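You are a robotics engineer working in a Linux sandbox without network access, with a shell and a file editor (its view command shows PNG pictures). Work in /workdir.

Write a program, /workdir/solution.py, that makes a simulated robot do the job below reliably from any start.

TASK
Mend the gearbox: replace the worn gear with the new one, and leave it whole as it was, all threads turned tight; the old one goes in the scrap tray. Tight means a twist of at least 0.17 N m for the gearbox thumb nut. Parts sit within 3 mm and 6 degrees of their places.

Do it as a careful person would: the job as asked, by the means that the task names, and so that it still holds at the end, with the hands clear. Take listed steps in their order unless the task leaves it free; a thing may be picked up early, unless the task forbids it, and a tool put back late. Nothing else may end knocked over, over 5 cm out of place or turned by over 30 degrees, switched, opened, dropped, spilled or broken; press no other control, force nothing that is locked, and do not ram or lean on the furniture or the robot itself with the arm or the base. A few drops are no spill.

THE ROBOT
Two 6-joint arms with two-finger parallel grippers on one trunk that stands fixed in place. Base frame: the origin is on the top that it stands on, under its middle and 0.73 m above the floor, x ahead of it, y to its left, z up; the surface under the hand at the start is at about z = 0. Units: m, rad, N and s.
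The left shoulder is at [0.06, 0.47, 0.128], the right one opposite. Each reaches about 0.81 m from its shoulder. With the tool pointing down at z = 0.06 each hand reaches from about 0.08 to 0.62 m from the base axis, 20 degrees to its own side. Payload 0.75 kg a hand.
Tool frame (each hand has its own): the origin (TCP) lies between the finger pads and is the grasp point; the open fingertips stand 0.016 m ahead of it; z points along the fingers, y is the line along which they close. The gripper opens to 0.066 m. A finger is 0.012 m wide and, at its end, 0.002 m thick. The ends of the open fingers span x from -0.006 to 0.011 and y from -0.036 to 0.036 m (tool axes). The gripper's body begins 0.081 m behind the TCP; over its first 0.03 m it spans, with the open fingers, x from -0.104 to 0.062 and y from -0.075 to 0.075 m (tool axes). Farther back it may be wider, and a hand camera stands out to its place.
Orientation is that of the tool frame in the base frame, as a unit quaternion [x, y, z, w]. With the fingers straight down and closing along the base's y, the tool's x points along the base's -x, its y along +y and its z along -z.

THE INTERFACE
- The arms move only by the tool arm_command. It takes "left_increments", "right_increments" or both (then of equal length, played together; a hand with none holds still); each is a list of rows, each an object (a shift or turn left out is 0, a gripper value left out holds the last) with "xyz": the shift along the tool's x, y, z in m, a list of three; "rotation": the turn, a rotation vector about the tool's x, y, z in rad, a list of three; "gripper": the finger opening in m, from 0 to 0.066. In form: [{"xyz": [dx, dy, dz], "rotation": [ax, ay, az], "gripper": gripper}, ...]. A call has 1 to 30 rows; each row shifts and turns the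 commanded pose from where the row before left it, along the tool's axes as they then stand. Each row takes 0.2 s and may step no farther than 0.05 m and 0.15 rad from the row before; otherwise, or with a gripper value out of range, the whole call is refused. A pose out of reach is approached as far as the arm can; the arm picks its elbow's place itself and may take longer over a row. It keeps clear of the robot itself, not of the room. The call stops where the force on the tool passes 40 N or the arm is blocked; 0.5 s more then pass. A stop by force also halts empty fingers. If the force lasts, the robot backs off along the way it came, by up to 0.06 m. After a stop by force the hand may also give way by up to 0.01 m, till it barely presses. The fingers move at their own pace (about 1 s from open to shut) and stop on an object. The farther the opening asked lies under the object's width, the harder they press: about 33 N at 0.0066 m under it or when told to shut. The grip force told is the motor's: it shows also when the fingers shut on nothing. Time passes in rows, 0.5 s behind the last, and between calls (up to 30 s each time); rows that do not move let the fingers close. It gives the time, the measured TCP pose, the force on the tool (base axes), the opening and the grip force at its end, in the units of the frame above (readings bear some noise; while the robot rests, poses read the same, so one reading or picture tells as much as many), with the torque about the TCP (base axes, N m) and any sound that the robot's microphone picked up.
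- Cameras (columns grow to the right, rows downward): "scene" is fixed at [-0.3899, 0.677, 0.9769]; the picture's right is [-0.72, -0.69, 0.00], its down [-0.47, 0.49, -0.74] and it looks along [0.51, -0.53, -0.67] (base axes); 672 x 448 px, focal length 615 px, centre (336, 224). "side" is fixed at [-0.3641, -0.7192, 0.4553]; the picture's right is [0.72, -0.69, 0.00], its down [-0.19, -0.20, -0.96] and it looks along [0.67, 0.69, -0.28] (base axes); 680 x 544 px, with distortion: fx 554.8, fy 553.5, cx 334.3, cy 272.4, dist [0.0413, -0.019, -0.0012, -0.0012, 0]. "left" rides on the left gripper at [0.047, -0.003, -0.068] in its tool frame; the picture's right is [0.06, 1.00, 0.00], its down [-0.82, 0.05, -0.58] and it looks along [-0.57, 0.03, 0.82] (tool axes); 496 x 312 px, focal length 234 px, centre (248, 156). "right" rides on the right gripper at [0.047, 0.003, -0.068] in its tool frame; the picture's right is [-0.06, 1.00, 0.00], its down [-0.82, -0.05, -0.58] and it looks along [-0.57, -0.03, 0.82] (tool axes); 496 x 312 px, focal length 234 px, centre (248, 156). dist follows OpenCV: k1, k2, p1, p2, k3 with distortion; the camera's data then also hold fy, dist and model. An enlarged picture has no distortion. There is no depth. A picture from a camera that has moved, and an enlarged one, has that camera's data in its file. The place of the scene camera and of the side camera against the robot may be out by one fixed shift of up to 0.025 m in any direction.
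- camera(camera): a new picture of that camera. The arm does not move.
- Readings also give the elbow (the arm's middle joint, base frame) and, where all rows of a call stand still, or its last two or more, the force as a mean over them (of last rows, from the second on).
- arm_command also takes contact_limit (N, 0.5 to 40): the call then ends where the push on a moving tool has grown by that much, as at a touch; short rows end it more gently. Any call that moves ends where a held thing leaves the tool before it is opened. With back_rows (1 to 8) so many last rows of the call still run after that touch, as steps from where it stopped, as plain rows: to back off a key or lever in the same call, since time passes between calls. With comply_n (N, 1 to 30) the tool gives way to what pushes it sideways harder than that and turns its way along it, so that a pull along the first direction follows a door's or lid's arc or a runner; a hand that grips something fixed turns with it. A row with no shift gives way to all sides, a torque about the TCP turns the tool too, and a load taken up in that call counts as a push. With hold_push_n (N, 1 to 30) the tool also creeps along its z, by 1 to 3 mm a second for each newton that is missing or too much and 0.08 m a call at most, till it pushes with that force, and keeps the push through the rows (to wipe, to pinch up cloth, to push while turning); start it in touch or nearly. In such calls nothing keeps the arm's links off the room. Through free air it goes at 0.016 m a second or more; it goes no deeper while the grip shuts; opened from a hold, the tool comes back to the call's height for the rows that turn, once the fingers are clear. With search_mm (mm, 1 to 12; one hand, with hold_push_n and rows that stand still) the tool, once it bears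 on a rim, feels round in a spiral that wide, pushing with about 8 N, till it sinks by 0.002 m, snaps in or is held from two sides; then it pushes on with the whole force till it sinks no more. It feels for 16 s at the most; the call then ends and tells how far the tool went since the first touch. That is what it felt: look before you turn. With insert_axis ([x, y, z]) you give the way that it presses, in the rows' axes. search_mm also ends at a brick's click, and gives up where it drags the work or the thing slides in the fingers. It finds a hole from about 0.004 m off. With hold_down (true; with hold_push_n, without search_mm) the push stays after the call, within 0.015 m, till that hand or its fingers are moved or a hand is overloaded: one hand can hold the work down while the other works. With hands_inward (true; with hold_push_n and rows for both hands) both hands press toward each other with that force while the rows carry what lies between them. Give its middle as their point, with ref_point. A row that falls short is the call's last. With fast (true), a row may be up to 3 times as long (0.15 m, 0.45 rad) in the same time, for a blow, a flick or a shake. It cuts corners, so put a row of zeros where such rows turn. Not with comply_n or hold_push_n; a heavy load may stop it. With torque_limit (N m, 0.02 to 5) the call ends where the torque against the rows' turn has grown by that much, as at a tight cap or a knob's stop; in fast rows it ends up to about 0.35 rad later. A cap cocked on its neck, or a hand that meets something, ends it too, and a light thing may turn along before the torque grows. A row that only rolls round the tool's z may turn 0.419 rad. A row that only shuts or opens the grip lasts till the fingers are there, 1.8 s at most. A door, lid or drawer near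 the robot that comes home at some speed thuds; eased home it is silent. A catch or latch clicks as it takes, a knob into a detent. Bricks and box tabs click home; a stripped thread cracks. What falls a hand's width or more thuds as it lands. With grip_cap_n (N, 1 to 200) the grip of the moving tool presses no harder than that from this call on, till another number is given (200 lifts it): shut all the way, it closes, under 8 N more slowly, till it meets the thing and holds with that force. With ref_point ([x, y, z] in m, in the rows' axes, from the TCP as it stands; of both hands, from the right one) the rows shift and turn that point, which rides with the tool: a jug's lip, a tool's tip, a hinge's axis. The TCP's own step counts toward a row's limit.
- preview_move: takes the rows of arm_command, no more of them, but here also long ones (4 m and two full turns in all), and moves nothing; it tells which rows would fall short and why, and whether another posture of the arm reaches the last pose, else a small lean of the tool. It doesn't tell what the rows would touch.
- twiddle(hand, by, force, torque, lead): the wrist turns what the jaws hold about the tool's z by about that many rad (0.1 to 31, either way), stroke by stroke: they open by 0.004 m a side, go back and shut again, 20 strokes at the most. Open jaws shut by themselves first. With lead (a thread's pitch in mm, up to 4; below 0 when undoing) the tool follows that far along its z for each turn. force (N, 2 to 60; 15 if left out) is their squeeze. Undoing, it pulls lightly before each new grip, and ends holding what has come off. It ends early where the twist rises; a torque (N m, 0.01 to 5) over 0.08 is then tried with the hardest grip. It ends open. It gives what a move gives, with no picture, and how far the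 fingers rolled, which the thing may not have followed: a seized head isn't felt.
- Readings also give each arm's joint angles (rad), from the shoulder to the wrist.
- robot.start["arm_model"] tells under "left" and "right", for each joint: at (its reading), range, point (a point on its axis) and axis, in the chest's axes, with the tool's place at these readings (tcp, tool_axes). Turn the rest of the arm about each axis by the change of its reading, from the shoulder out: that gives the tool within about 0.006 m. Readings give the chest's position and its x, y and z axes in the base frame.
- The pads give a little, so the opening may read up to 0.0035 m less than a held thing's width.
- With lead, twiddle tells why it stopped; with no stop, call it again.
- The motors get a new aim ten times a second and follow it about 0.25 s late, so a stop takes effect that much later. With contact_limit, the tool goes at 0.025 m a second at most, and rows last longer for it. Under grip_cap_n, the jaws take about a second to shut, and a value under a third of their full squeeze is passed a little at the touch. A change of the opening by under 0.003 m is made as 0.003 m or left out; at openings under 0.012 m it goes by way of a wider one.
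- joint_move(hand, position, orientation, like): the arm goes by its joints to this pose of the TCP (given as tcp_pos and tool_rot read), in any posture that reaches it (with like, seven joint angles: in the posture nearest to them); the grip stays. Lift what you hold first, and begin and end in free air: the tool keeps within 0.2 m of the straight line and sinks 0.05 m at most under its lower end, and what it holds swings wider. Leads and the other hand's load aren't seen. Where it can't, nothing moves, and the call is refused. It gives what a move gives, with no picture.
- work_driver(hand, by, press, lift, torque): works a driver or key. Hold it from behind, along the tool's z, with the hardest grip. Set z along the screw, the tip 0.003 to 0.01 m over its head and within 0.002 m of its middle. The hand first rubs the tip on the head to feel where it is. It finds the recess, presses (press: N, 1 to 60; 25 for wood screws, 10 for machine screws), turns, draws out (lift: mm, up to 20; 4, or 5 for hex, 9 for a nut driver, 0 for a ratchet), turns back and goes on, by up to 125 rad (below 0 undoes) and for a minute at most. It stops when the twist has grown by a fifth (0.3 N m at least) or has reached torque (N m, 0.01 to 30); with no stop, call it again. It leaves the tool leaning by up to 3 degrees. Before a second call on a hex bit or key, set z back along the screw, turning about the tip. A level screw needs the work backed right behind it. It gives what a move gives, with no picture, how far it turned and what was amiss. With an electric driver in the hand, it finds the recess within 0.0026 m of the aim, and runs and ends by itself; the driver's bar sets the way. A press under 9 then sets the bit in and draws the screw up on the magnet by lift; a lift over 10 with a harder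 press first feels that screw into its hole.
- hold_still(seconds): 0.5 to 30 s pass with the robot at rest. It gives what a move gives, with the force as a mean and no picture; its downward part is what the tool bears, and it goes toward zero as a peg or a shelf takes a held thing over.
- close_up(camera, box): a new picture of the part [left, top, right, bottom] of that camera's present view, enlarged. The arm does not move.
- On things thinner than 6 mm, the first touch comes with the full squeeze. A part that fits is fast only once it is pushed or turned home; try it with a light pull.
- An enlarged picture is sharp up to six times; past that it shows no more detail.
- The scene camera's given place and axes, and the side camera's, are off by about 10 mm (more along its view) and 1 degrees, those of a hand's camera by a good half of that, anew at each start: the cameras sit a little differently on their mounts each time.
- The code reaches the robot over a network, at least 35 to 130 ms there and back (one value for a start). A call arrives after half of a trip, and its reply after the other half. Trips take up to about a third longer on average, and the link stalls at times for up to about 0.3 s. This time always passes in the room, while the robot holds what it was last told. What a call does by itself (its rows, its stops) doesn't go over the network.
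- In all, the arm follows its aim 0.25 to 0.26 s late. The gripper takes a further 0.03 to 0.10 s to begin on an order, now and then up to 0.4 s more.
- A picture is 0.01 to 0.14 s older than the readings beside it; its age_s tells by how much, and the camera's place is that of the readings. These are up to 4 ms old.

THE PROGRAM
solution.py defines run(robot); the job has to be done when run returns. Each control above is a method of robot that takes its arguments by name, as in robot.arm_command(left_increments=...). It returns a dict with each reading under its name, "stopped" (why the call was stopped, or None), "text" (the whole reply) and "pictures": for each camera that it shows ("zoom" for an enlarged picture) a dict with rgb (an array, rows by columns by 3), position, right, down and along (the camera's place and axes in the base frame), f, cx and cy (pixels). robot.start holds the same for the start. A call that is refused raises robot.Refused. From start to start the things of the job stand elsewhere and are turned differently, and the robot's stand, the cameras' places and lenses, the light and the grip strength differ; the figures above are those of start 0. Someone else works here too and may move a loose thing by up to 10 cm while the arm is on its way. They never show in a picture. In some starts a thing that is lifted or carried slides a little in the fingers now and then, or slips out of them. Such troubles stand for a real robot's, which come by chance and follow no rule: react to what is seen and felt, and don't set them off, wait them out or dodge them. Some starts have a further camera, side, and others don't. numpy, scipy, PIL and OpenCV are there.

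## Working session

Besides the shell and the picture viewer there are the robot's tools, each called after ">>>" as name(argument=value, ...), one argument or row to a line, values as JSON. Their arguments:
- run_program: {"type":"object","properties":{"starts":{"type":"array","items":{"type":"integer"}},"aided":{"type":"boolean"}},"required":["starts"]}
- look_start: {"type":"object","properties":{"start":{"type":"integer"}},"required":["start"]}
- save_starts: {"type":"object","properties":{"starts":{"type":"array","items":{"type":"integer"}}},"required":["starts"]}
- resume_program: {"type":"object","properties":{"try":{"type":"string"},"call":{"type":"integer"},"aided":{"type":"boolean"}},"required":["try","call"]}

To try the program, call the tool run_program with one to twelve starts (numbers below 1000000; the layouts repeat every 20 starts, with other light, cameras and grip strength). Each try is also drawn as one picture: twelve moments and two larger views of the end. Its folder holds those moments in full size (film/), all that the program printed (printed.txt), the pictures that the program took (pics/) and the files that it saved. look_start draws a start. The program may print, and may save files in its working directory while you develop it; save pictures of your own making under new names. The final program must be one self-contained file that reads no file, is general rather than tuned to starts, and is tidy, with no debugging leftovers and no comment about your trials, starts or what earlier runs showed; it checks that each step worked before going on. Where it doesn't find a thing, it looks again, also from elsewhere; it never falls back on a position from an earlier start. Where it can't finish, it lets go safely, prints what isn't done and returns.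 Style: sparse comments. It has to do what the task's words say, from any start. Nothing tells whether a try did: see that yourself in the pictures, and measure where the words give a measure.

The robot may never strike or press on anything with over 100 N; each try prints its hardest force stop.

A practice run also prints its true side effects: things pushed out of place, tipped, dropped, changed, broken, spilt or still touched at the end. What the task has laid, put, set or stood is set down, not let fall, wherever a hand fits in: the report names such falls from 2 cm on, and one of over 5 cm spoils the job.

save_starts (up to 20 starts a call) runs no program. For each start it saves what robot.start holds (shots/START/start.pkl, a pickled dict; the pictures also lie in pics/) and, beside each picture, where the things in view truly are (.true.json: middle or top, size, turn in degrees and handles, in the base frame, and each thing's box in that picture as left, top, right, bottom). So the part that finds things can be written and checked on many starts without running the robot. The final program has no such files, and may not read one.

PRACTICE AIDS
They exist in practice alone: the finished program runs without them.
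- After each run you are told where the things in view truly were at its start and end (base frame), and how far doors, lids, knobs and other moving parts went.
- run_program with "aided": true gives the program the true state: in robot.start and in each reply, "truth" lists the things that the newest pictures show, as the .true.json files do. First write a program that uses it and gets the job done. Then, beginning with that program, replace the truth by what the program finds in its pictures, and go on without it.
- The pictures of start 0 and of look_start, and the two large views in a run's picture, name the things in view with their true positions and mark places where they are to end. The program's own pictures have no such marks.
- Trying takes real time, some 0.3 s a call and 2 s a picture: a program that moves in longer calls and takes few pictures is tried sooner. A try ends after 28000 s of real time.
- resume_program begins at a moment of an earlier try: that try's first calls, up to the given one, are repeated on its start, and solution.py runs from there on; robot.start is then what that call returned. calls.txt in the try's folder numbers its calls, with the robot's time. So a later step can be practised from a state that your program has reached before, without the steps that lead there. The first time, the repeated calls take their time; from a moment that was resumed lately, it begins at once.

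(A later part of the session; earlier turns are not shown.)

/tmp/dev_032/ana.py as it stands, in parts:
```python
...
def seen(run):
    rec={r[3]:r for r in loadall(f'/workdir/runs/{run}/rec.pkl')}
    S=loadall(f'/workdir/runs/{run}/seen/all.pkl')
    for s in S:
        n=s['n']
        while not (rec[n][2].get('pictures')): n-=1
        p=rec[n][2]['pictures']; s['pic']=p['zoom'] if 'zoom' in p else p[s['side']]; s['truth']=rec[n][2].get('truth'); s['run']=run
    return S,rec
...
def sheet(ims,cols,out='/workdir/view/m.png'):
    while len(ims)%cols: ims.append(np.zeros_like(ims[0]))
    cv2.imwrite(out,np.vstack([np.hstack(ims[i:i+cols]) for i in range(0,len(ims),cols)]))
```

View /workdir/runs/037_start238/film.png

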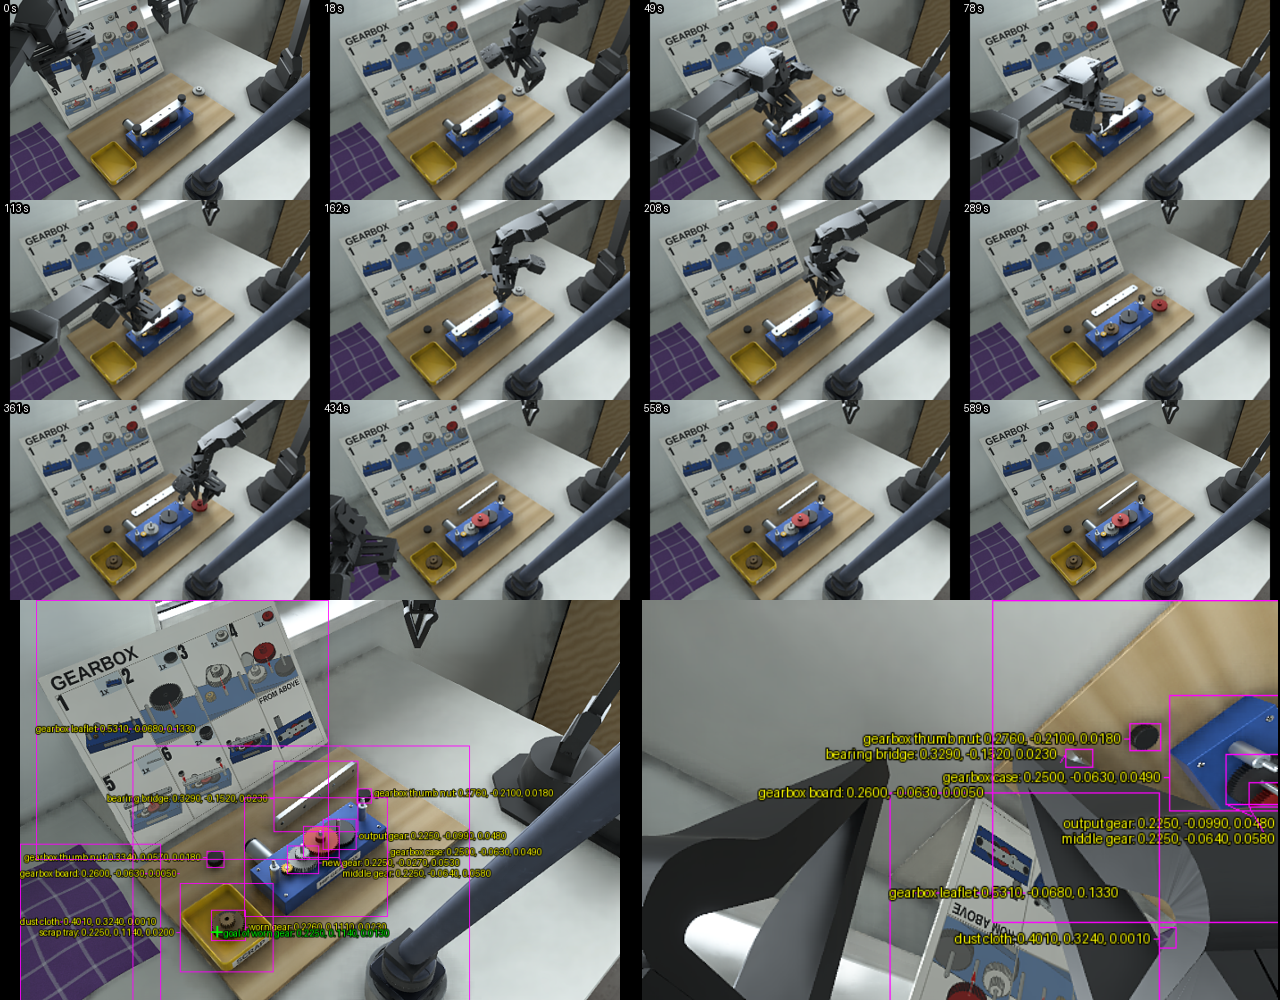

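```bash
cd /workdir; sed -n '/=== STEP 8/,$p' runs/037_start238/log.txt | grep -v "settle\|went" | cut -c1-220 | head -70; cat dev/devlog.py; cat dev/ana.py; cat dev/harness.py; cat dev/drops.py; cat dev/slips.py
```

```text
=== STEP 8 fit the bridge call 225 clock 388.6 real 1022
 see  227_bridge r 391.7 0.93 149 col 0.75 moved [-0.6  0.6  0.   0.  -0.3  0.2] at [ 330.7 -138.1    9.6] tilt 0.3 [([0.334, -0.14, 0.013], 0)]
 see  229_bridge r 394.1 0.93 151 col 0.81 moved [ 0.4  0.2 -0.   0.2 -0.3  0.1] at [ 330.6 -138.5    9.6] tilt 0.4 [([0.334, -0.14, 0.013], 0)]
GRIP bridge 399.2 0.0273 [ 0.3 -0.2  0.4 -1.8  8.3  1.4]
    STOP 402.9 stopped in row 6 (right hand): the held thing left the tool; the commanded pose is now the measured one
TROUBLE 402.9 stopped in row 6 (right hand): the held thing left the tool
 look 240 r 408.7 0.64 238 surprise [ 0.5 -0.3 -0.3 -0.1  0.1 -0.1] at [ -0.1 -18.7 136.4] G [221.1 -60.8   0.2] m [1.  0.  0.1 0.2]
 see  240_bridge r 408.7 0.08 12 col 0.24 moved [ 0.2  0.1  2.8  0.5 -3.1 -0.1] at [220.9 -61.   70.2] tilt 3.1 [([0.329, -0.152, 0.023], 90)]
 see  240_bridge r 408.7 0.11 18 col 0.25 moved [-0.   0.1 -1.8  0.4 -1.1 -0.5] at [220.8 -60.8  79.8] tilt 1.2 [([0.329, -0.152, 0.023], 90)]
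 see  240_bridge r 408.7 0.12 19 col 0.25 moved [-0.5 -0.4 -1.4 -0.1  2.2 -1. ] at [221.4 -60.3  84.3] tilt 2.2 [([0.329, -0.152, 0.023], 90)]
 see  240_bridge r 408.7 0.11 17 col 0.23 moved [-0.1 -0.7 -1.9 -0.9  1.4 -0.3] at [221.6 -60.7  89.9] tilt 1.6 [([0.329, -0.152, 0.023], 90)]
candidates bridge [([0.235, 0.183, 0.009], 0.88), ([0.103, 0.043, 0.009], 0.86), ([0.27, 0.176, 0.009], 0.82)]
 look 243 r 415.5 0.77 164 surprise [ 0.   0.2  0.3 -0.6  0.2 -0.1] at [  21.  -150.7  181.7] G [221.  -60.8   0.2] m [1.  0.  0.1 0.2]
candidates bridge [([0.327, -0.145, 0.009], 0.96), ([0.335, -0.166, 0.009], 0.86), ([0.327, -0.117, 0.009], 0.85)]
 see  243_bridge r 415.5 0.40 108 col 0.99 moved [  1.6  -4.3   3.  -10.6   6.9   3.6] at [ 330.1 -149.1    6. ] tilt 12.6 [([0.329, -0.152, 0.023], 90)]
 see  243_bridge r 415.5 0.40 107 col 1.00 moved [-15.6   7.4  16.1  -7.8   4.8   3.9] at [ 337.5 -149.2   -7. ] tilt 9.2 [([0.329, -0.152, 0.023], 90)]
 see  243_bridge r 415.5 0.36 99 col 0.94 moved [-7.  -4.4 16.3 -5.5  7.5  6.1] at [ 335.  -114.1   -7.2] tilt 9.3 [([0.329, -0.152, 0.023], 90)]
 see  243_bridge r 415.5 0.39 107 col 0.99 moved [ 2.5  1.3 -4.2 -2.2  4.   0.1] at [ 327.7 -149.6   10.3] tilt 15.2 [([0.329, -0.152, 0.023], 90)]
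 see  243_bridge r 415.5 0.38 104 col 0.98 moved [ 2.6  1.7 -4.8 -1.3  4.7  0.6] at [ 327.2 -149.6   11.2] tilt 15.4 [([0.329, -0.152, 0.023], 90)]
 see  243_bridge r 415.5 0.39 105 col 0.95 moved [-4.1  2.2  2.6 -1.1 -0.2 -1.2] at [ 329.1 -136.9    6.1] tilt 13.8 [([0.329, -0.152, 0.023], 90)]
 look 246 l 425.7 0.55 261 surprise [ 1.6 -1.3 -1.2  0.2  0.   0.1] at [-42.4 337.9 182.2] G [221.1 -60.8   0.2] m [1.1 0.2 0.2 0.2]
candidates bridge [([0.29, 0.184, 0.009], 0.98), ([0.311, 0.184, 0.009], 0.93), ([0.269, 0.184, 0.009], 0.9)]
 see  246_bridge l 425.7 0.28 76 col 1.00 moved [ 11.2   0.9  -9.4   7.4 -10.3   5.3] at [285.3 193.8  18.3] tilt 12.6 [([0.329, -0.152, 0.023], 90)]
 see  246_bridge l 425.7 0.30 76 col 1.00 moved [  5.7   3.7  -7.1   6.3 -10.6   5.2] at [311.5 190.7  16.1] tilt 12.3 [([0.329, -0.152, 0.023], 90)]
 see  246_bridge l 425.7 0.24 65 col 1.00 moved [ 15.4  -2.4 -10.7  10.5  -7.8   4.9] at [259.2 195.6  19.6] tilt 13.1 [([0.329, -0.152, 0.023], 90)]
 see  246_bridge l 425.7 0.34 93 col 1.00 moved [ 4.1 -3.3 -3.8  1.  -4.6 -0.9] at [293.7 195.3  24.4] tilt 20.3 [([0.329, -0.152, 0.023], 90)]
 see  246_bridge l 425.7 0.58 161 col 1.00 moved [-4.3  3.6 -1.8  7.4 -5.8 -3.8] at [322.3 196.2  33.1] tilt 30.6 [([0.329, -0.152, 0.023], 90)]
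 see  249_bridge l 436.6 0.30 42 col 0.62 moved [ 2.8  7.6 -5.9  1.4  0.  -3.4] at [324.4 190.4  40.9] tilt 30.6 [([0.329, -0.152, 0.023], 90)]
 see  252_bridge l 440.3 0.20 31 col 0.73 moved [ 0.1  1.3  0.7  4.2 -6.2  1.3] at [324.2 188.9  40.7] tilt 34.0 [([0.329, -0.152, 0.023], 90)]
TROUBLE 440.3 the bridge is not where it was
 look 259 r 455.3 0.61 224 surprise [-0.   0.8 -0.2  0.2 -0.1 -0. ] at [ -1.4 -16.6 138.2] G [220.8 -60.6   0.3] m [1.  0.  0.1 0.2]
 see  259_bridge r 455.3 0.11 18 col 0.22 moved [ 0.6  0.1  1.2  0.3 -3.3 -0. ] at [220.9 -61.1  71.8] tilt 3.3 [([0.329, -0.152, 0.023], 90)]
 see  259_bridge r 455.3 0.10 15 col 0.28 moved [ 0.1 -0.4 -2.  -0.4  1.7 -0.7] at [221.4 -60.6  80. ] tilt 1.8 [([0.329, -0.152, 0.023], 90)]
 see  259_bridge r 455.3 0.12 19 col 0.25 moved [ 0.3 -0.1  0.4 -0.5  0.1 -1.1] at [221.1 -60.8  82.6] tilt 0.5 [([0.329, -0.152, 0.023], 90)]
 see  259_bridge r 455.3 0.11 17 col 0.25 moved [-0.4 -0.  -2.7 -0.5  1.3 -0.3] at [221.  -60.   90.7] tilt 1.4 [([0.329, -0.152, 0.023], 90)]
candidates bridge [([0.235, 0.177, 0.009], 0.9), ([0.102, 0.043, 0.009], 0.85), ([0.27, 0.177, 0.009], 0.83)]
 look 263 l 466.8 0.54 256 surprise [ 0.7 -1.2 -1.1 -0.1  0.2 -0.1] at [-39.1 332.9 179.5] G [221.  -60.5   0.3] m [1.2 0.2 0.2 0.2]
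candidates bridge [([0.29, 0.184, 0.009], 0.95), ([0.255, 0.191, 0.009], 0.89), ([0.311, 0.184, 0.009], 0.87)]
 see  263_bridge l 466.8 0.25 69 col 1.00 moved [ 11.3   0.1  -8.6   6.7 -10.    5.2] at [284.5 193.7  17.6] tilt 11.9 [([0.329, -0.152, 0.023], 90)]
 see  263_bridge l 466.8 0.23 63 col 1.00 moved [ 11.7  -7.  -13.7   9.4  -9.5   3.6] at [243.1 197.2  22.6] tilt 13.3 [([0.329, -0.152, 0.023], 90)]
 see  263_bridge l 466.8 0.28 68 col 1.00 moved [  7.5   1.8  -8.2   6.2 -10.1   5.1] at [308.9 191.5  17.2] tilt 11.8 [([0.329, -0.152, 0.023], 90)]
 see  263_bridge l 466.8 0.34 91 col 1.00 moved [ 2.6 -4.1 -0.3  1.9 -7.1 -2.4] at [298.  195.   23.8] tilt 19.0 [([0.329, -0.152, 0.023], 90)]
 see  263_bridge l 466.8 0.26 70 col 1.00 moved [ 2.8 -0.8 -5.7  4.8 -3.2  1.4] at [273.6 200.6  34.2] tilt 18.3 [([0.329, -0.152, 0.023], 90)]
 see  263_bridge l 466.8 0.58 157 col 1.00 moved [ 3.  -1.7 -9.6  8.6 -6.3 -4.1] at [323.2 195.9  32.7] tilt 30.5 [([0.329, -0.152, 0.023], 90)]
 see  266_bridge l 478.2 0.30 46 col 0.75 moved [ 3.6  9.1 -4.7  2.1 -2.1 -3.7] at [325.9 188.1  39.7] tilt 32.0 [([0.329, -0.152, 0.023], 90)]
TROUBLE 478.2 the bridge is not where it was
 look 273 r 492.0 0.63 234 surprise [-0.1 -0.4 -0.1  0.2  0.1 -0. ] at [  0.6 -17.9 136.9] G [220.9 -60.4   0.4] m [1.  0.  0.1 0.2]
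 see  273_bridge r 492.0 0.15 23 col 0.23 moved [ 0.3  0.2  1.1  0.7 -3.9 -0.4] at [220.7 -60.7  71.9] tilt 4.0 [([0.329, -0.152, 0.023], 90)]
 see  273_bridge r 492.0 0.12 20 col 0.25 moved [-0.3  0.2 -1.7 -0.  -0.9 -0.6] at [220.7 -60.   79.7] tilt 0.9 [([0.329, -0.152, 0.023], 90)]
 see  273_bridge r 492.0 0.13 20 col 0.25 moved [ 0.6 -0.3  1.5 -0.1 -0.2 -1. ] at [221.3 -61.   81.5] tilt 0.2 [([0.329, -0.152, 0.023], 90)]
 see  273_bridge r 492.0 0.13 21 col 0.23 moved [-0.2 -0.5 -1.7 -1.   1.  -0.3] at [221.4 -60.2  89.7] tilt 1.5 [([0.329, -0.152, 0.023], 90)]
candidates bridge [([0.234, 0.177, 0.009], 0.91), ([0.102, 0.043, 0.009], 0.84), ([0.269, 0.177, 0.009], 0.84)]
 look 277 l 503.6 0.54 258 surprise [ 0.5 -0.4 -0.3  0.   0.1 -0. ] at [-39.1 332.3 180.5] G [220.9 -60.4   0.4] m [1.2 0.2 0.2 0.2]
candidates bridge [([0.29, 0.184, 0.009], 0.96), ([0.311, 0.184, 0.009], 0.89), ([0.269, 0.184, 0.009], 0.88)]
 see  277_bridge l 503.6 0.26 70 col 1.00 moved [ 16.6  -2.7 -17.2   9.   -9.3   5.6] at [279.1 196.9  26.1] tilt 12.8 [([0.329, -0.152, 0.023], 90)]
 see  277_bridge l 503.6 0.27 65 col 1.00 moved [ 11.4  -3.1 -10.1   6.9  -9.8   5.3] at [302.6 192.4  19. ] tilt 11.9 [([0.329, -0.152, 0.023], 90)]
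 see  277_bridge l 503.6 0.23 62 col 1.00 moved [ 15.   -2.2 -11.9  11.5  -7.4   5.1] at [259.5 195.7  20.8] tilt 13.6 [([0.329, -0.152, 0.023], 90)]
 see  277_bridge l 503.6 0.36 97 col 1.00 moved [-1.5  1.1 -1.9  6.2 -6.  -1.5] at [295.2 199.3  35.4] tilt 22.0 [([0.329, -0.152, 0.023], 90)]
 see  277_bridge l 503.6 0.53 141 col 1.00 moved [-5.9  4.6 -0.1 10.5 -6.  -3. ] at [315.8 197.5  35.8] tilt 29.0 [([0.329, -0.152, 0.023], 90)]
 see  280_bridge l 513.2 0.19 21 col 0.62 moved [ 1.6  9.9 -4.3  1.5  1.2 -4.2] at [317.  188.8  42.3] tilt 27.7 [([0.329, -0.152, 0.023], 90)]
TROUBLE 513.2 the bridge is not where it was
 look 287 r 526.6 0.62 227 surprise [ 0.2  0.1  0.2 -0.1 -0.1  0. ] at [  0.6 -16.6 138.5] G [220.9 -60.3   0.4] m [1.  0.  0.1 0.2]
 see  287_bridge r 526.6 0.11 17 col 0.26 moved [-0.2  0.4  0.3  0.5 -1.9  0.1] at [220.5 -60.1  72.7] tilt 1.9 [([0.329, -0.152, 0.023], 90)]
 see  287_bridge r 526.6 0.12 19 col 0.26 moved [ 0.  -0.1 -2.7 -0.7 -1.1 -0.4] at [220.9 -60.4  80.7] tilt 1.3 [([0.329, -0.152, 0.023], 90)]
 see  287_bridge r 526.6 0.12 19 col 0.25 moved [ 0.5 -0.4  0.8 -0.8 -0.3 -0.8] at [221.3 -60.8  82.2] tilt 0.9 [([0.329, -0.152, 0.023], 90)]
 see  287_bridge r 526.6 0.11 17 col 0.25 moved [-0.4 -0.3 -2.5 -0.3  0.7 -0.4] at [221.1 -59.9  90.5] tilt 0.8 [([0.329, -0.152, 0.023], 90)]
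candidates bridge [([0.234, 0.177, 0.009], 0.91), ([0.102, 0.043, 0.009], 0.84), ([0.269, 0.177, 0.009], 0.84)]
 look 291 l 538.2 0.54 259 surprise [ 0.2 -0.2 -0.3  0.  -0.   0. ] at [-38.6 332.9 179.8] G [220.9 -60.3   0.4] m [1.2 0.2 0.2 0.2]
candidates bridge [([0.29, 0.184, 0.009], 0.95), ([0.262, 0.191, 0.009], 0.89), ([0.241, 0.191, 0.009], 0.88)]
 see  291_bridge l 538.2 0.26 70 col 1.00 moved [10.9  0.5 -9.9  8.  -9.3  5.5] at [285.  193.7  18.9] tilt 12.3 [([0.329, -0.152, 0.023], 90)]
"""Dev only: log, overlays, checkpoints."""
import numpy as np, os, pickle, time, cv2
np.set_printoptions(precision=4,suppress=True,linewidth=200)
FILE='log.txt'; COUNT=[0]; U=np.array([1e-3]*3+[np.pi/180]*3); T0=time.time()
def note(*a):
    open(FILE,'a').write(' '.join(str(x) for x in a)+'\n')
def truth_of(job,name):
    return [(o['centre'],o.get('tilt')) for o in getattr(job.robot,'truth',[]) if o['name'].endswith(name) and 'centre' in o]
def show(job,kind,view,fit,prior,part=None,colour=None):
    from vis import visible,gap,apply,inv
    from arm import miss
    arm=job.arm; COUNT[0]+=1
    shape=job.gearbox() if part is None else part.exact
    im=cv2.resize(view.rgb[:,:,::-1],None,fx=1.5,fy=1.5,interpolation=cv2.INTER_CUBIC); im=(255*(im/255.)**.7).astype(np.uint8)
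    for X,c in((prior,(255,0,255)),(fit.X,(0,255,0))):
        E=visible(view,X,shape,arm.cover())
        for u in (view.project(apply(X,E[:,:3]))+.5)*1.5-.5: cv2.circle(im,tuple(np.round(u*8).astype(int)),7 if X is fit.X else 4,c,-1,cv2.LINE_AA,3)
    name='%03d_%s'%(job.robot.n,kind if part is None else part.name.split()[0])
    cv2.putText(im,name+' %.2f'%fit.share,(4,im.shape[0]-8),0,.6,(0,255,255),2)
    os.makedirs('seen',exist_ok=True); cv2.imwrite('seen/%s.jpg'%name,im)
    pickle.dump(dict(n=job.robot.n,kind=kind,part=part and part.name,prior=prior,X=fit.X,eye=arm.eye(),mount=arm.mount,fingers=arm.fingers,width=arm.width,held=job.held is part,case=job.survey.case,side=arm.side),open('seen/all.pkl','ab'))
    if part is None:
        s=miss(arm.here(),job.survey.case@inv(fit.X)@arm.mount)
        note(' look',name[:3],arm.side[0],arm.clock,'%.2f'%fit.share,int(fit.hits),'surprise',np.round(s/U,1),'at',np.round((inv(job.survey.case)@arm.here())[:3,3]*1e3,1),'G',np.round(miss(np.eye(4),job.survey.case)[[0,1,5]]/U[[0,1,5]],1),'m',np.round(gap(arm.fingers,arm.mount)/U,1)[[0,1,3,4]])
    else:
        T=arm.eye()@fit.X
        note(' see ',name,arm.side[0],arm.clock,'%.2f'%fit.share,int(fit.hits),'col %.2f'%colour,'moved',np.round(miss(arm.here()@arm.mount.T@np.eye(4) if 0 else inv(arm.mount)@prior,inv(arm.mount)@fit.X)/U,1),'at',np.round(T[:3,3]*1e3,1),'tilt %.1f'%np.degrees(np.arccos(np.clip(T[2,2],-1,1))),truth_of(job,part.name))
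class Rec:
    def __init__(s,robot,base=0):
        s._r=robot; s.start=robot.start; s.Refused=robot.Refused; s.n=base; s._f=open('rec.pkl','wb'); pickle.dump(('start',{},robot.start,None),s._f); s.tag=None; s.truth=robot.start.get('truth') or []
    def __getattr__(s,n):
        if n.startswith('__'): raise AttributeError(n)
        f=getattr(s._r,n)
        def g(**k):
            r=f(**k); s.n+=1; pickle.dump((n,k,r,s.n),s._f); s._f.flush()
            if r.get('truth'): s.truth=r['truth']
            return r
        return g
def checkpoint(job,index,name=''):
    r=job.robot; job.robot=None
    for a in job.arms: a.robot=None
    pickle.dump((job,r.n),open('cp_%s.pkl'%index,'wb'))
    job.robot=r
    for a in job.arms: a.robot=r
    note('=== STEP',index,name,'call',r.n,'clock',max(a.clock for a in job.arms),'real %.0f'%(time.time()-T0))
def restore(robot,path):
    job,n=pickle.load(open(path,'rb'))
    job.robot=Rec(robot,n)
    for a in job.arms: a.robot=job.robot
    return job
import sys,pickle; sys.path.insert(0,'/workdir/dev')
from job import *
def loadall(p):
    out=[]; f=open(p,'rb')
    while True:
        try: out.append(pickle.load(f))
        except EOFError: return out
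def seen(run):
    rec={r[3]:r for r in loadall(f'/workdir/runs/{run}/rec.pkl')}
    S=loadall(f'/workdir/runs/{run}/seen/all.pkl')
    for s in S:
        n=s['n']
        while not (rec[n][2].get('pictures')): n-=1
        p=rec[n][2]['pictures']; s['pic']=p['zoom'] if 'zoom' in p else p[s['side']]; s['truth']=rec[n][2].get('truth'); s['run']=run
    return S,rec
def crop(s,shape=None,X=None,size=600,span=.022,mid=(0,0,.01),gamma=.5,cover=True):
    v=View(s['pic']); X=s['X'] if X is None else X
    c=apply(s['X'],mid); u=v.project(c); k=size/2/(span/c[2]*v.f)
    M=np.array([[k,0,size/2-k*u[0]],[0,k,size/2-k*u[1]]])
    im=cv2.warpAffine(v.rgb[:,:,::-1],M,(size,size),flags=cv2.INTER_CUBIC); im=(255*(im/255.)**gamma).astype(np.uint8)
    if shape:
        E=visible(v,X,shape,finger_cover(s['fingers'],s['width']) if cover else None)
        for p in v.project(apply(X,E[:,:3])): cv2.circle(im,tuple(np.round((M@np.r_[p,1])*8).astype(int)),10,(0,255,0),-1,cv2.LINE_AA,3)
    cv2.putText(im,'%s %d'%(s['run'][:3],s['n']),(4,16),0,.5,(0,255,255),1)
    return im
def sheet(ims,cols,out='/workdir/view/m.png'):
    while len(ims)%cols: ims.append(np.zeros_like(ims[0]))
    cv2.imwrite(out,np.vstack([np.hstack(ims[i:i+cols]) for i in range(0,len(ims),cols)]))
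"""Dev harness: recording robot, checkpoints."""
import pickle, os, time
from devlog import note
class Rec:
    def __init__(s,robot,base=0):
        s._r=robot; s.start=robot.start; s.Refused=robot.Refused; s.n=base; s._f=open('rec.pkl','wb'); pickle.dump(('start',{},robot.start,None),s._f); s.tag=None; s.truth={}
    def __getattr__(s,n):
        if n.startswith('__'): raise AttributeError(n)
        f=getattr(s._r,n)
        def g(**k):
            r=f(**k); s.n+=1; pickle.dump((n,k,r,s.tag),s._f); s._f.flush()
            if r.get('truth'): s.truth=r['truth']
            return r
        return g
def checkpoint(job,name):
    r=job.robot
    job.robot=None
    for a in job.arms: a.robot=None
    pickle.dump((job,r.n),open('cp_%s.pkl'%name,'wb'))
    job.robot=r
    for a in job.arms: a.robot=r
    note('CHECKPOINT',name,'call',r.n,'clock',max(a.clock for a in job.arms),time.strftime('%H:%M:%S'))
def restore(robot,path):
    job,n=pickle.load(open(path,'rb'))
    job.robot=Rec(robot,n)
    for a in job.arms: a.robot=job.robot
    return job
"""Dev only: lets the middle gear (or bridge) fall on purpose while it is carried, to try the recovery."""
import sys,itertools,traceback; sys.path.insert(0,'/workdir/dev')
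from job import *
from devlog import Rec,restore
import devlog
def truth(job,name):
    job.robot.camera(camera='scene')
    return [(o['centre'],o.get('tilt'),o.get('yaw')) for o in job.robot.truth if o['name'].endswith(name)]
def rig(job,seed):
    job.rng=np.random.default_rng(seed); job.armed=None
    follow=Arm.follow
    def dropping(arm,path,width=None,free=True):
        part=job.held
        if job.armed is not None and part is job.armed and len(path)>=6 and free and arm.width<.035:
            high=[i for i,q in enumerate(path) if arm.chain.forward(q)[0][2,3]>.115]
            if high:
                job.armed=None; k=high[int(job.rng.uniform()**1.3*len(high))]
                way=np.sign(path[k]-path[max(k-1,0)])
                rows=arm.rows([q+arm.friction.rest+np.sign(q-p)*arm.friction.play for p,q in zip([arm.q]+path,path[:k+2])]+[path[min(k+1,len(path)-1)]+arm.friction.rest])
                rows[max(len(rows)-3,0)]['gripper']=part.width+.012; arm.play(rows)
                at=(inv(job.survey.case)@job.where(part))[:3,3]
                arm.move(raised(arm.here(),.015)); arm.play([{}]*5); arm.grip(0)
                note('DROP',part.name,arm.clock,np.round(at*1e3),'G',np.round(job.survey.case[:2,3],3),truth(job,part.name))
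                raise Trouble('dropped on purpose')
        follow(arm,path,width,free)
    Arm.follow=dropping
    look=Job.lookouts
    Job.lookouts=lambda s,h,m:itertools.islice(look(s,h,m),14)
def trials(job,part,count,until=1500):
    for i in range(count):
        for name,action in(('off',job.set_aside),('on',job.fit)):
            if max(a.clock for a in job.arms)>until: return
            job.armed=part; checkpoint(job,'t%d%s'%(i,name),'trial')
            try: job.attempt(action,(part,))
            except Exception as e:
                note('FAILED',repr(e),truth(job,part.name),traceback.format_exc() if not isinstance(e,LookupError) else ''); print('failed',i,name,e); return
            note('DONE',name,truth(job,part.name))
    print('all trials done')
def preamble(job,upto):
    for done,(name,action,args) in enumerate(list(job.steps())[:upto]):
        checkpoint(job,done,name); job.attempt(action,args)
import sys,glob
sys.path.insert(0,'/workdir/dev')
from ana import *
for p in sorted(sum((glob.glob('/workdir/runs/%s*/log.txt'%b) for b in sys.argv[1:]),[])):
    L=open(p).read().split('\n')
    for i,l in enumerate(L):
        if 'STOP' in l and 'left the tool' in l:
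            t=float(l.split()[1]); step=[x for x in L[:i] if x.startswith('=== STEP')][-1].split('call')[0]
            rec=loadall(p[:-7]+'rec.pkl'); r=[x for x in rec if x[2].get('clock')==t and x[2].get('stopped')][0]; side='left' if 'left hand' in l else 'right'
            print(p[14:26],step,t,r[2][side+'_tcp_pos'],len(list(r[1].values())[0]),l.split('stopped')[1][:12],[x for x in L[:i] if x.startswith(('GRIP','PULL'))][-1][:30],r[2]['text'][-150:].replace('\n',' ') if 0 else '')
            print('    ',[x for x in L[i:] if x.startswith(' see')][0][:200])
```

```bash
cd /workdir; python3 dev/slips.py 019 020 024 026 028 029 031 036 037 2>&1 | cut -c1-230; grep -l "left the tool" runs/032*/printed.txt runs/020*/printed.txt; python3 - <<'E'
import sys; sys.path.insert(0,'/workdir/dev')
from ana import *
S,rec=seen('037_start238')
for s in S:
    if s['n'] in (229,243) and s['part']=='bridge':
        print(s['n'],[o for o in s['truth'] if 'bridge' in o['name']])
ims=[]
for n in (227,240,243,246):
    s=[s for s in S if s['n']==n][0]
    ims.append(cv2.resize(s['pic']['rgb'][:,:,::-1],None,fx=1.6,fy=1.6,interpolation=cv2.INTER_CUBIC))
sheet(ims,2)
E
```

```text
019_start88/ === STEP 3 take off the bridge  261.3 [0.3671, -0.0855, 0.0458] 14  in row 14 ( GRIP bridge 254.8 0.0272 [ 0.1 
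      see  130_bridge r 271.0 0.49 135 col 1.00 moved [-3.5 -0.4  4.6  3.3 -4.9 -0.3] at [371.5 -67.3   4.3] tilt 6.0 [([0.366, -0.066, 0.013], 0)]
019_start97/ === STEP 7 fit the middle gear  378.5 [0.252, -0.217, 0.1591] 15  in row 5 (r GRIP middle gear 375.1 0.0145  
      see  213_middle r 383.3 0.67 179 col 1.00 moved [-0.1 -0.2 -0.2  0.2 -0.  -0.4] at [ 264.3 -217.8    9.2] tilt 0.2 [([0.268, -0.223, 0.024], 0)]
019_start98/ === STEP 7 fit the middle gear  357.5 [0.2047, -0.2223, 0.0598] 4  in row 4 (r GRIP middle gear 356.1 0.0144  
      see  203_middle r 364.8 0.58 156 col 1.00 moved [-1.   0.1  1.2  0.4 -0.4  0.2] at [ 203.8 -220.2    7.8] tilt 0.5 [([0.208, -0.224, 0.024], 0)]
024_start134 === STEP 4 take off the middle gear  286.0 [0.1828, -0.1192, 0.1184] 9  in row 7 (r GRIP middle gear 283.7 0.0144  
      see  155_middle r 291.1 0.69 168 col 1.00 moved [ 0.1  0.3  0.5 -0.1 -0.1  0.9] at [ 179.7 -118.    42.7] tilt 0.1 [([0.175, -0.114, 0.058], 0)]
026_start130 === STEP 3 take off the bridge  270.2 [0.375, 0.0857, 0.133] 14  in row 5 (l GRIP bridge 265.5 0.0273 [-0.4 
      see  143_bridge l 282.4 0.37 84 col 0.88 moved [ 2.7 10.9 26.6  4.9 -0.  -1.8] at [471.  278.1 -17.4] tilt 5.0 [([0.326, 0.035, 0.077], 0)]
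026_start132 === STEP 4 take off the middle gear  267.9 [0.2747, -0.0152, 0.1204] 9  in row 8 (r GRIP middle gear 265.4 0.0144  
      see  140_middle r 273.0 0.63 147 col 1.00 moved [ 1.  -0.2 -0.2 -0.1 -0.3 -1.6] at [275.4 -14.6  43.4] tilt 0.3 [([0.275, -0.016, 0.058], 0)]
031_start188 === STEP 8 fit the bridge  381.8 [0.2225, -0.0862, 0.1217] 14  in row 13 ( GRIP bridge 376.9 0.0273 [-0.3 
      see  223_bridge r 386.6 0.08 12 col 0.19 moved [ 0.5  0.4  1.   0.5 -3.1 -0.4] at [226.5 -67.8  72. ] tilt 3.1 [([0.289, -0.079, 0.031], 170)]
031_start189 === STEP 7 fit the middle gear  371.6 [0.23, -0.1569, 0.146] 14  in row 8 (r GRIP middle gear 367.7 0.0145  
      see  223_middle r 375.7 0.04 11 col 0.00 moved [-0.3 -0.2 -0.6 -0.1  0.2 -0.7] at [224.1 -63.7  43.8] tilt 0.2 [([0.13, -0.21, 0.024], 180)]
031_start193 === STEP 7 fit the middle gear  355.7 [0.1747, -0.1929, 0.1504] 14  in row 6 (r GRIP middle gear 352.0 0.0146  
      see  207_middle r 360.3 0.03 6 col 0.00 moved [-0.1 -0.4 -1.  -0.3  0.6  2.6] at [172.7 -63.6  44.2] tilt 0.6 [([0.178, -0.221, 0.024], 0)]
036_start218 === STEP 3 take off the bridge  254.9 [0.32, -0.1608, 0.1171] 13  in row 9 (r GRIP bridge 249.6 0.0271 [ 0.  
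      see  134_bridge r 261.2 0.11 17 col 0.14 moved [ 0.4  0.2  3.6  0.4 -0.8 -0.3] at [221.1 -62.8  69.4] tilt 0.8 [([0.288, -0.16, 0.013], 180)]
036_start221 === STEP 7 fit the middle gear  391.8 [0.2065, -0.1513, 0.1492] 14  in row 6 (r GRIP middle gear 388.2 0.0145  
      see  241_middle r 396.5 0.04 9 col 0.00 moved [-0.5 -0.3  0.5 -0.5  2.  -0.2] at [217.7 -19.4  42.7] tilt 2.1 [([0.214, -0.172, 0.024], 0)]
036_start222 === STEP 7 fit the middle gear  410.6 [0.2714, 0.0124, 0.1413] 15  in row 7 (r GRIP middle gear 407.2 0.0144  
      see  253_middle r 416.6 0.04 9 col 0.00 moved [ 0.1  0.5 -0.3 -0.7  0.4  2. ] at [ 171.1 -112.8   43.5] tilt 0.8 [([0.27, 0.012, 0.024], 0)]
036_start227 === STEP 4 take off the middle gear  283.9 [0.2357, -0.278, 0.1497] 16  in row 10 ( GRIP middle gear 277.8 0.0146  
      see  157_middle r 288.4 0.03 7 col 0.00 moved [ 0.2  0.2 -1.4  0.3 -1.4  0.5] at [ 177.8 -115.5   44.6] tilt 1.4 [([0.238, -0.302, 0.024], 180)]
037_start229 === STEP 3 take off the bridge  271.2 [0.3667, -0.0759, 0.1045] 13  in row 9 (r GRIP bridge 265.9 0.0272 [-0.3 
      see  151_bridge r 277.5 0.11 17 col 0.17 moved [ 0.6  0.2  3.5  0.2 -0.5 -0.2] at [227.1 -62.3  69.5] tilt 0.5 [([0.34, -0.076, 0.013], 180)]
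037_start237 === STEP 7 fit the middle gear  379.3 [0.3203, -0.0565, 0.1323] 15  in row 14 ( GRIP middle gear 374.1 0.0146  
      see  220_middle r 383.8 0.03 7 col 0.00 moved [-0.4  0.4 -0.   1.4  1.5 -0.4] at [323.1 -60.   43.2] tilt 2.1 [([0.21, -0.056, 0.024], 124)]
037_start238 === STEP 8 fit the bridge  402.9 [0.3071, -0.1399, 0.1283] 13  in row 6 (r GRIP bridge 399.2 0.0273 [ 0.3 
      see  240_bridge r 408.7 0.08 12 col 0.24 moved [ 0.2  0.1  2.8  0.5 -3.1 -0.1] at [220.9 -61.   70.2] tilt 3.1 [([0.329, -0.152, 0.023], 90)]
runs/020_start110/printed.txt
runs/020_start111/printed.txt
229 [{'name': 'bearing bridge', 'centre': [0.334, -0.14, 0.013], 'size': [0.2, 0.028, 0.008], 'yaw': -90.0, 'tilt': 0, 'foot_top_z': [0.009, 0.017]}]
243 [{'name': 'bearing bridge', 'centre': [0.329, -0.152, 0.023], 'size': [0.2, 0.028, 0.008], 'yaw': -86.0, 'tilt': 90, 'foot_top_z': [0.009, 0.037]}]
243 [{'name': 'bearing bridge', 'centre': [0.329, -0.152, 0.023], 'size': [0.2, 0.028, 0.008], 'yaw': -86.0, 'tilt': 90, 'foot_top_z': [0.009, 0.037]}]
243 [{'name': 'bearing bridge', 'centre': [0.329, -0.152, 0.023], 'size': [0.2, 0.028, 0.008], 'yaw': -86.0, 'tilt': 90, 'foot_top_z': [0.009, 0.037]}]
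243 [{'name': 'bearing bridge', 'centre': [0.329, -0.152, 0.023], 'size': [0.2, 0.028, 0.008], 'yaw': -86.0, 'tilt': 90, 'foot_top_z': [0.009, 0.037]}]
243 [{'name': 'bearing bridge', 'centre': [0.329, -0.152, 0.023], 'size': [0.2, 0.028, 0.008], 'yaw': -86.0, 'tilt': 90, 'foot_top_z': [0.009, 0.037]}]
243 [{'name': 'bearing bridge', 'centre': [0.329, -0.152, 0.023], 'size': [0.2, 0.028, 0.008], 'yaw': -86.0, 'tilt': 90, 'foot_top_z': [0.009, 0.037]}]
```

View /workdir/view/m.png

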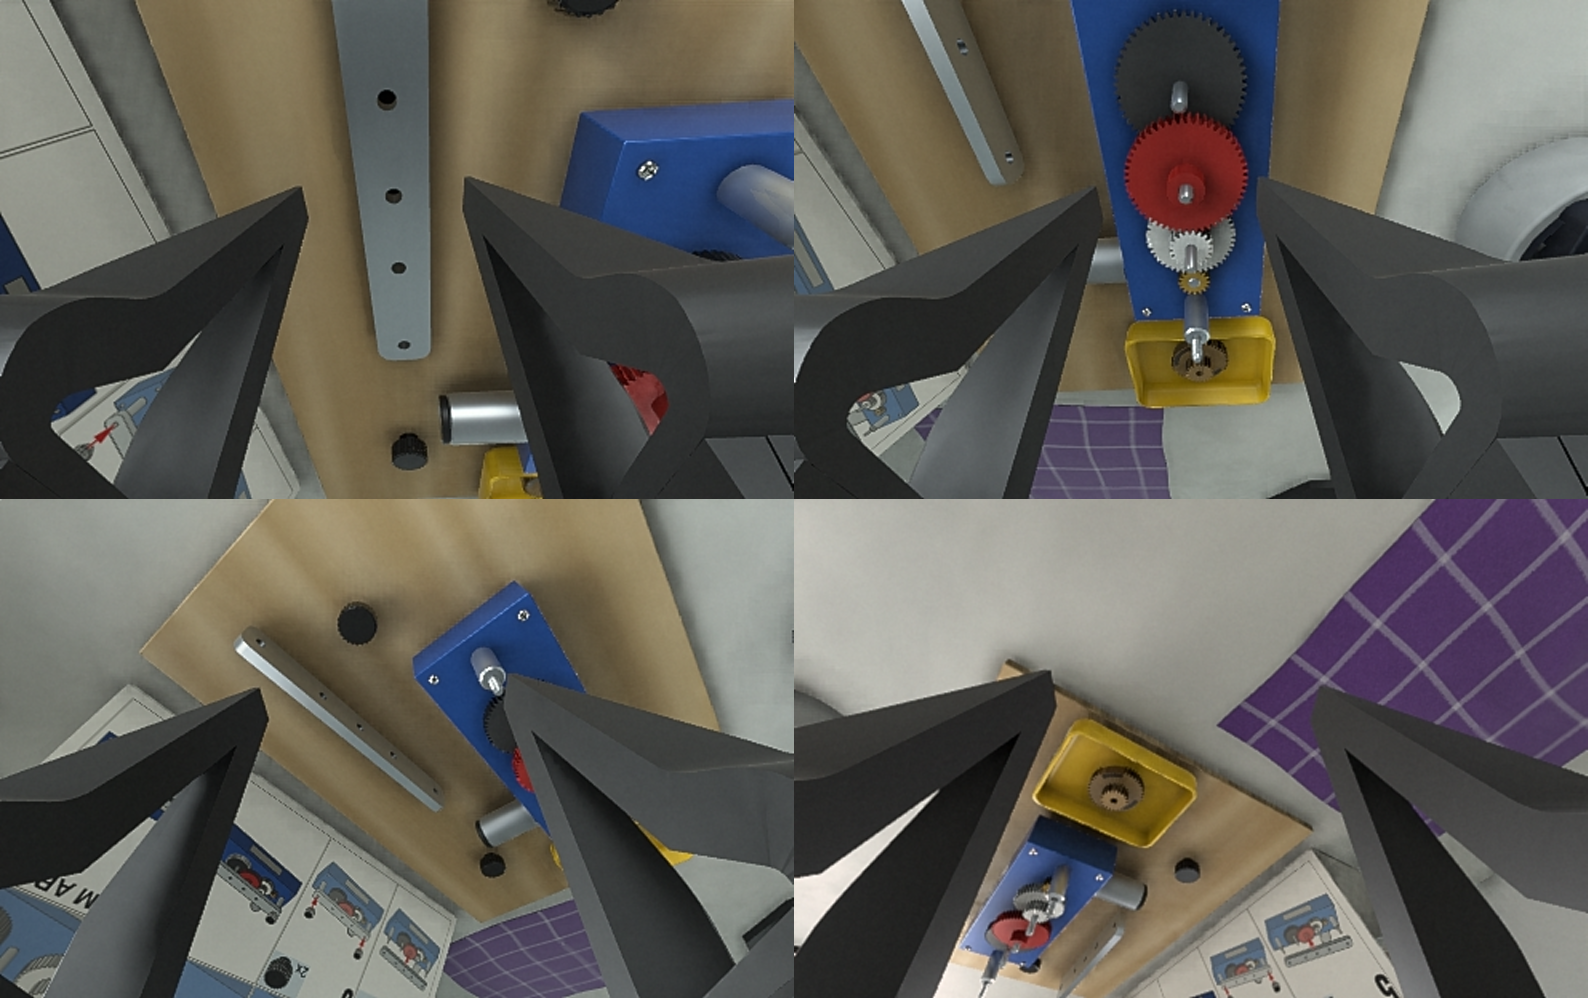

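```bash
cd /workdir; grep "bridge" runs/037_start229/log.txt | cut -c1-200 | head -40; python3 - <<'E'
import sys; sys.path.insert(0,'/workdir/dev')
from ana import *
ims=[]
for run in ('037_start229','037_start231'):
    S,rec=seen(run)
    B=[s for s in S if s['part']=='bridge' and not s['held']]
    print(run,[s['n'] for s in B])
    for s in B[-2:]:
        ims.append(cv2.resize(s['pic']['rgb'][:,:,::-1],None,fx=1.6,fy=1.6,interpolation=cv2.INTER_CUBIC))
sheet(ims,2)
E
```

```text
=== STEP 3 take off the bridge call 138 clock 257.1 real 702
GRIP bridge 265.9 0.0272 [-0.3  0.2 -0.9 -0.6  5.2  3.1]
 see  151_bridge r 277.5 0.11 17 col 0.17 moved [ 0.6  0.2  3.5  0.2 -0.5 -0.2] at [227.1 -62.3  69.5] tilt 0.5 [([0.34, -0.076, 0.013], 180)]
 see  151_bridge r 277.5 0.05 7 col 0.18 moved [-0.   0.4 -0.7  0.4  1.2 -0.2] at [226.8 -61.6  78.7] tilt 1.3 [([0.34, -0.076, 0.013], 180)]
 see  151_bridge r 277.5 0.05 8 col 0.12 moved [ 0.1 -0.1  0.4  0.1 -3.  -0.2] at [227.3 -61.7  82.6] tilt 3.0 [([0.34, -0.076, 0.013], 180)]
 see  151_bridge r 277.5 0.05 8 col 0.13 moved [-0.   0.9 -1.9  1.1  1.2  0.2] at [226.4 -61.7  89.9] tilt 1.6 [([0.34, -0.076, 0.013], 180)]
candidates bridge [([0.263, -0.076, 0.043], 0.96), ([0.27, -0.02, 0.07], 0.94), ([0.242, -0.041, 0.07], 0.92)]
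candidates bridge [([0.341, -0.068, 0.009], 1.09), ([0.34, -0.04, 0.009], 0.93), ([0.339, 0.002, 0.009], 0.88)]
 see  158_bridge r 285.6 0.48 103 col 1.00 moved [ 2.9 -3.  -1.6 -0.2  0.2 -0.8] at [341.9 -71.5  10.6] tilt 0.3 [([0.34, -0.076, 0.013], 180)]
 see  160_bridge r 292.9 0.54 86 col 0.75 moved [ 1.9  1.8  0.6 -0.   0.5 -0.9] at [340.2 -73.4  10. ] tilt 0.5 [([0.34, -0.076, 0.013], 180)]
 see  162_bridge r 295.1 0.61 98 col 0.81 moved [-0.4  0.4  0.3 -0.5  0.4 -0.3] at [339.8 -72.9   9.8] tilt 0.6 [([0.34, -0.076, 0.013], 180)]
GRIP bridge 299.1 0.0274 [-0.3 -0.2 -0.8  7.8  0.6 -1.4]
 see  168_bridge r 304.2 0.46 67 col 0.88 moved [-0.1  0.1 -0.3 -0.   0.4 -0.2] at [368.8 -70.2  29. ] tilt 0.5 [([0.369, -0.074, 0.032], 180)]
 see  170_bridge r 306.4 0.56 83 col 0.88 moved [-0.  -0.   0.4 -0.1  0.7  0. ] at [368.6 -67.8   9.9] tilt 0.4 [([0.369, -0.072, 0.013], 180)]
LAY bridge 306.4 [ 0.368 -0.069  0.009] short 1.6 [0.9 1.3 6.2]
 see  173_bridge r 309.5 0.52 83 col 0.75 moved [ 0.4 -0.1  0.1 -0.   0.2  0.1] at [368.6 -68.1   9.8] tilt 0.6 [([0.369, -0.072, 0.013], 180)]
=== STEP 8 fit the bridge call 267 clock 438.8 real 1052
 see  269_bridge r 441.8 0.52 82 col 0.75 moved [ 1.8 -0.8  0.5 -0.1  0.4  0.6] at [369.5 -69.8   9.3] tilt 0.4 [([0.369, -0.072, 0.013], 180)]
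 see  271_bridge r 444.3 0.57 92 col 0.88 moved [-0.1  0.2 -0.1 -0.2  0.4 -0.3] at [369.3 -69.6   9.4] tilt 0.5 [([0.369, -0.072, 0.013], 180)]
GRIP bridge 450.3 0.0272 [ 0.4  0.3 -0.1 -1.5 -1.3  0.8]
 see  279_bridge r 455.2 0.72 105 col 0.88 moved [ 0.4  0.  -0.4 -0.   0.3  0.2] at [226.1 -66.4 102.8] tilt 1.3 [([0.224, -0.068, 0.106], 179)]
HOLD bridge [ 0.   0.  -0.2] 0.4
 see  281_bridge r 457.2 0.75 109 col 0.88 moved [ 0.1  0.  -0.1 -0.   0.1  0. ] at [228.3 -61.8  95. ] tilt 0.3 [([0.226, -0.064, 0.098], 180)]
ENTER bridge 6.9 [ 0.8  1.5 -1.9]
 see  287_bridge r 464.7 0.75 110 col 0.88 moved [ 0.1  0.  -0.1  0.  -0.2 -0. ] at [227.9 -61.9  73.9] tilt 0.3 [([0.226, -0.064, 0.077], 180)]
SEAT bridge [ 0.6 -0.1  0.9] 0.3 [-0.1 -1.7  1.5]
037_start229 [151, 151, 151, 151, 158, 160, 162, 173, 269, 271]
037_start231 [124, 207, 209]
```

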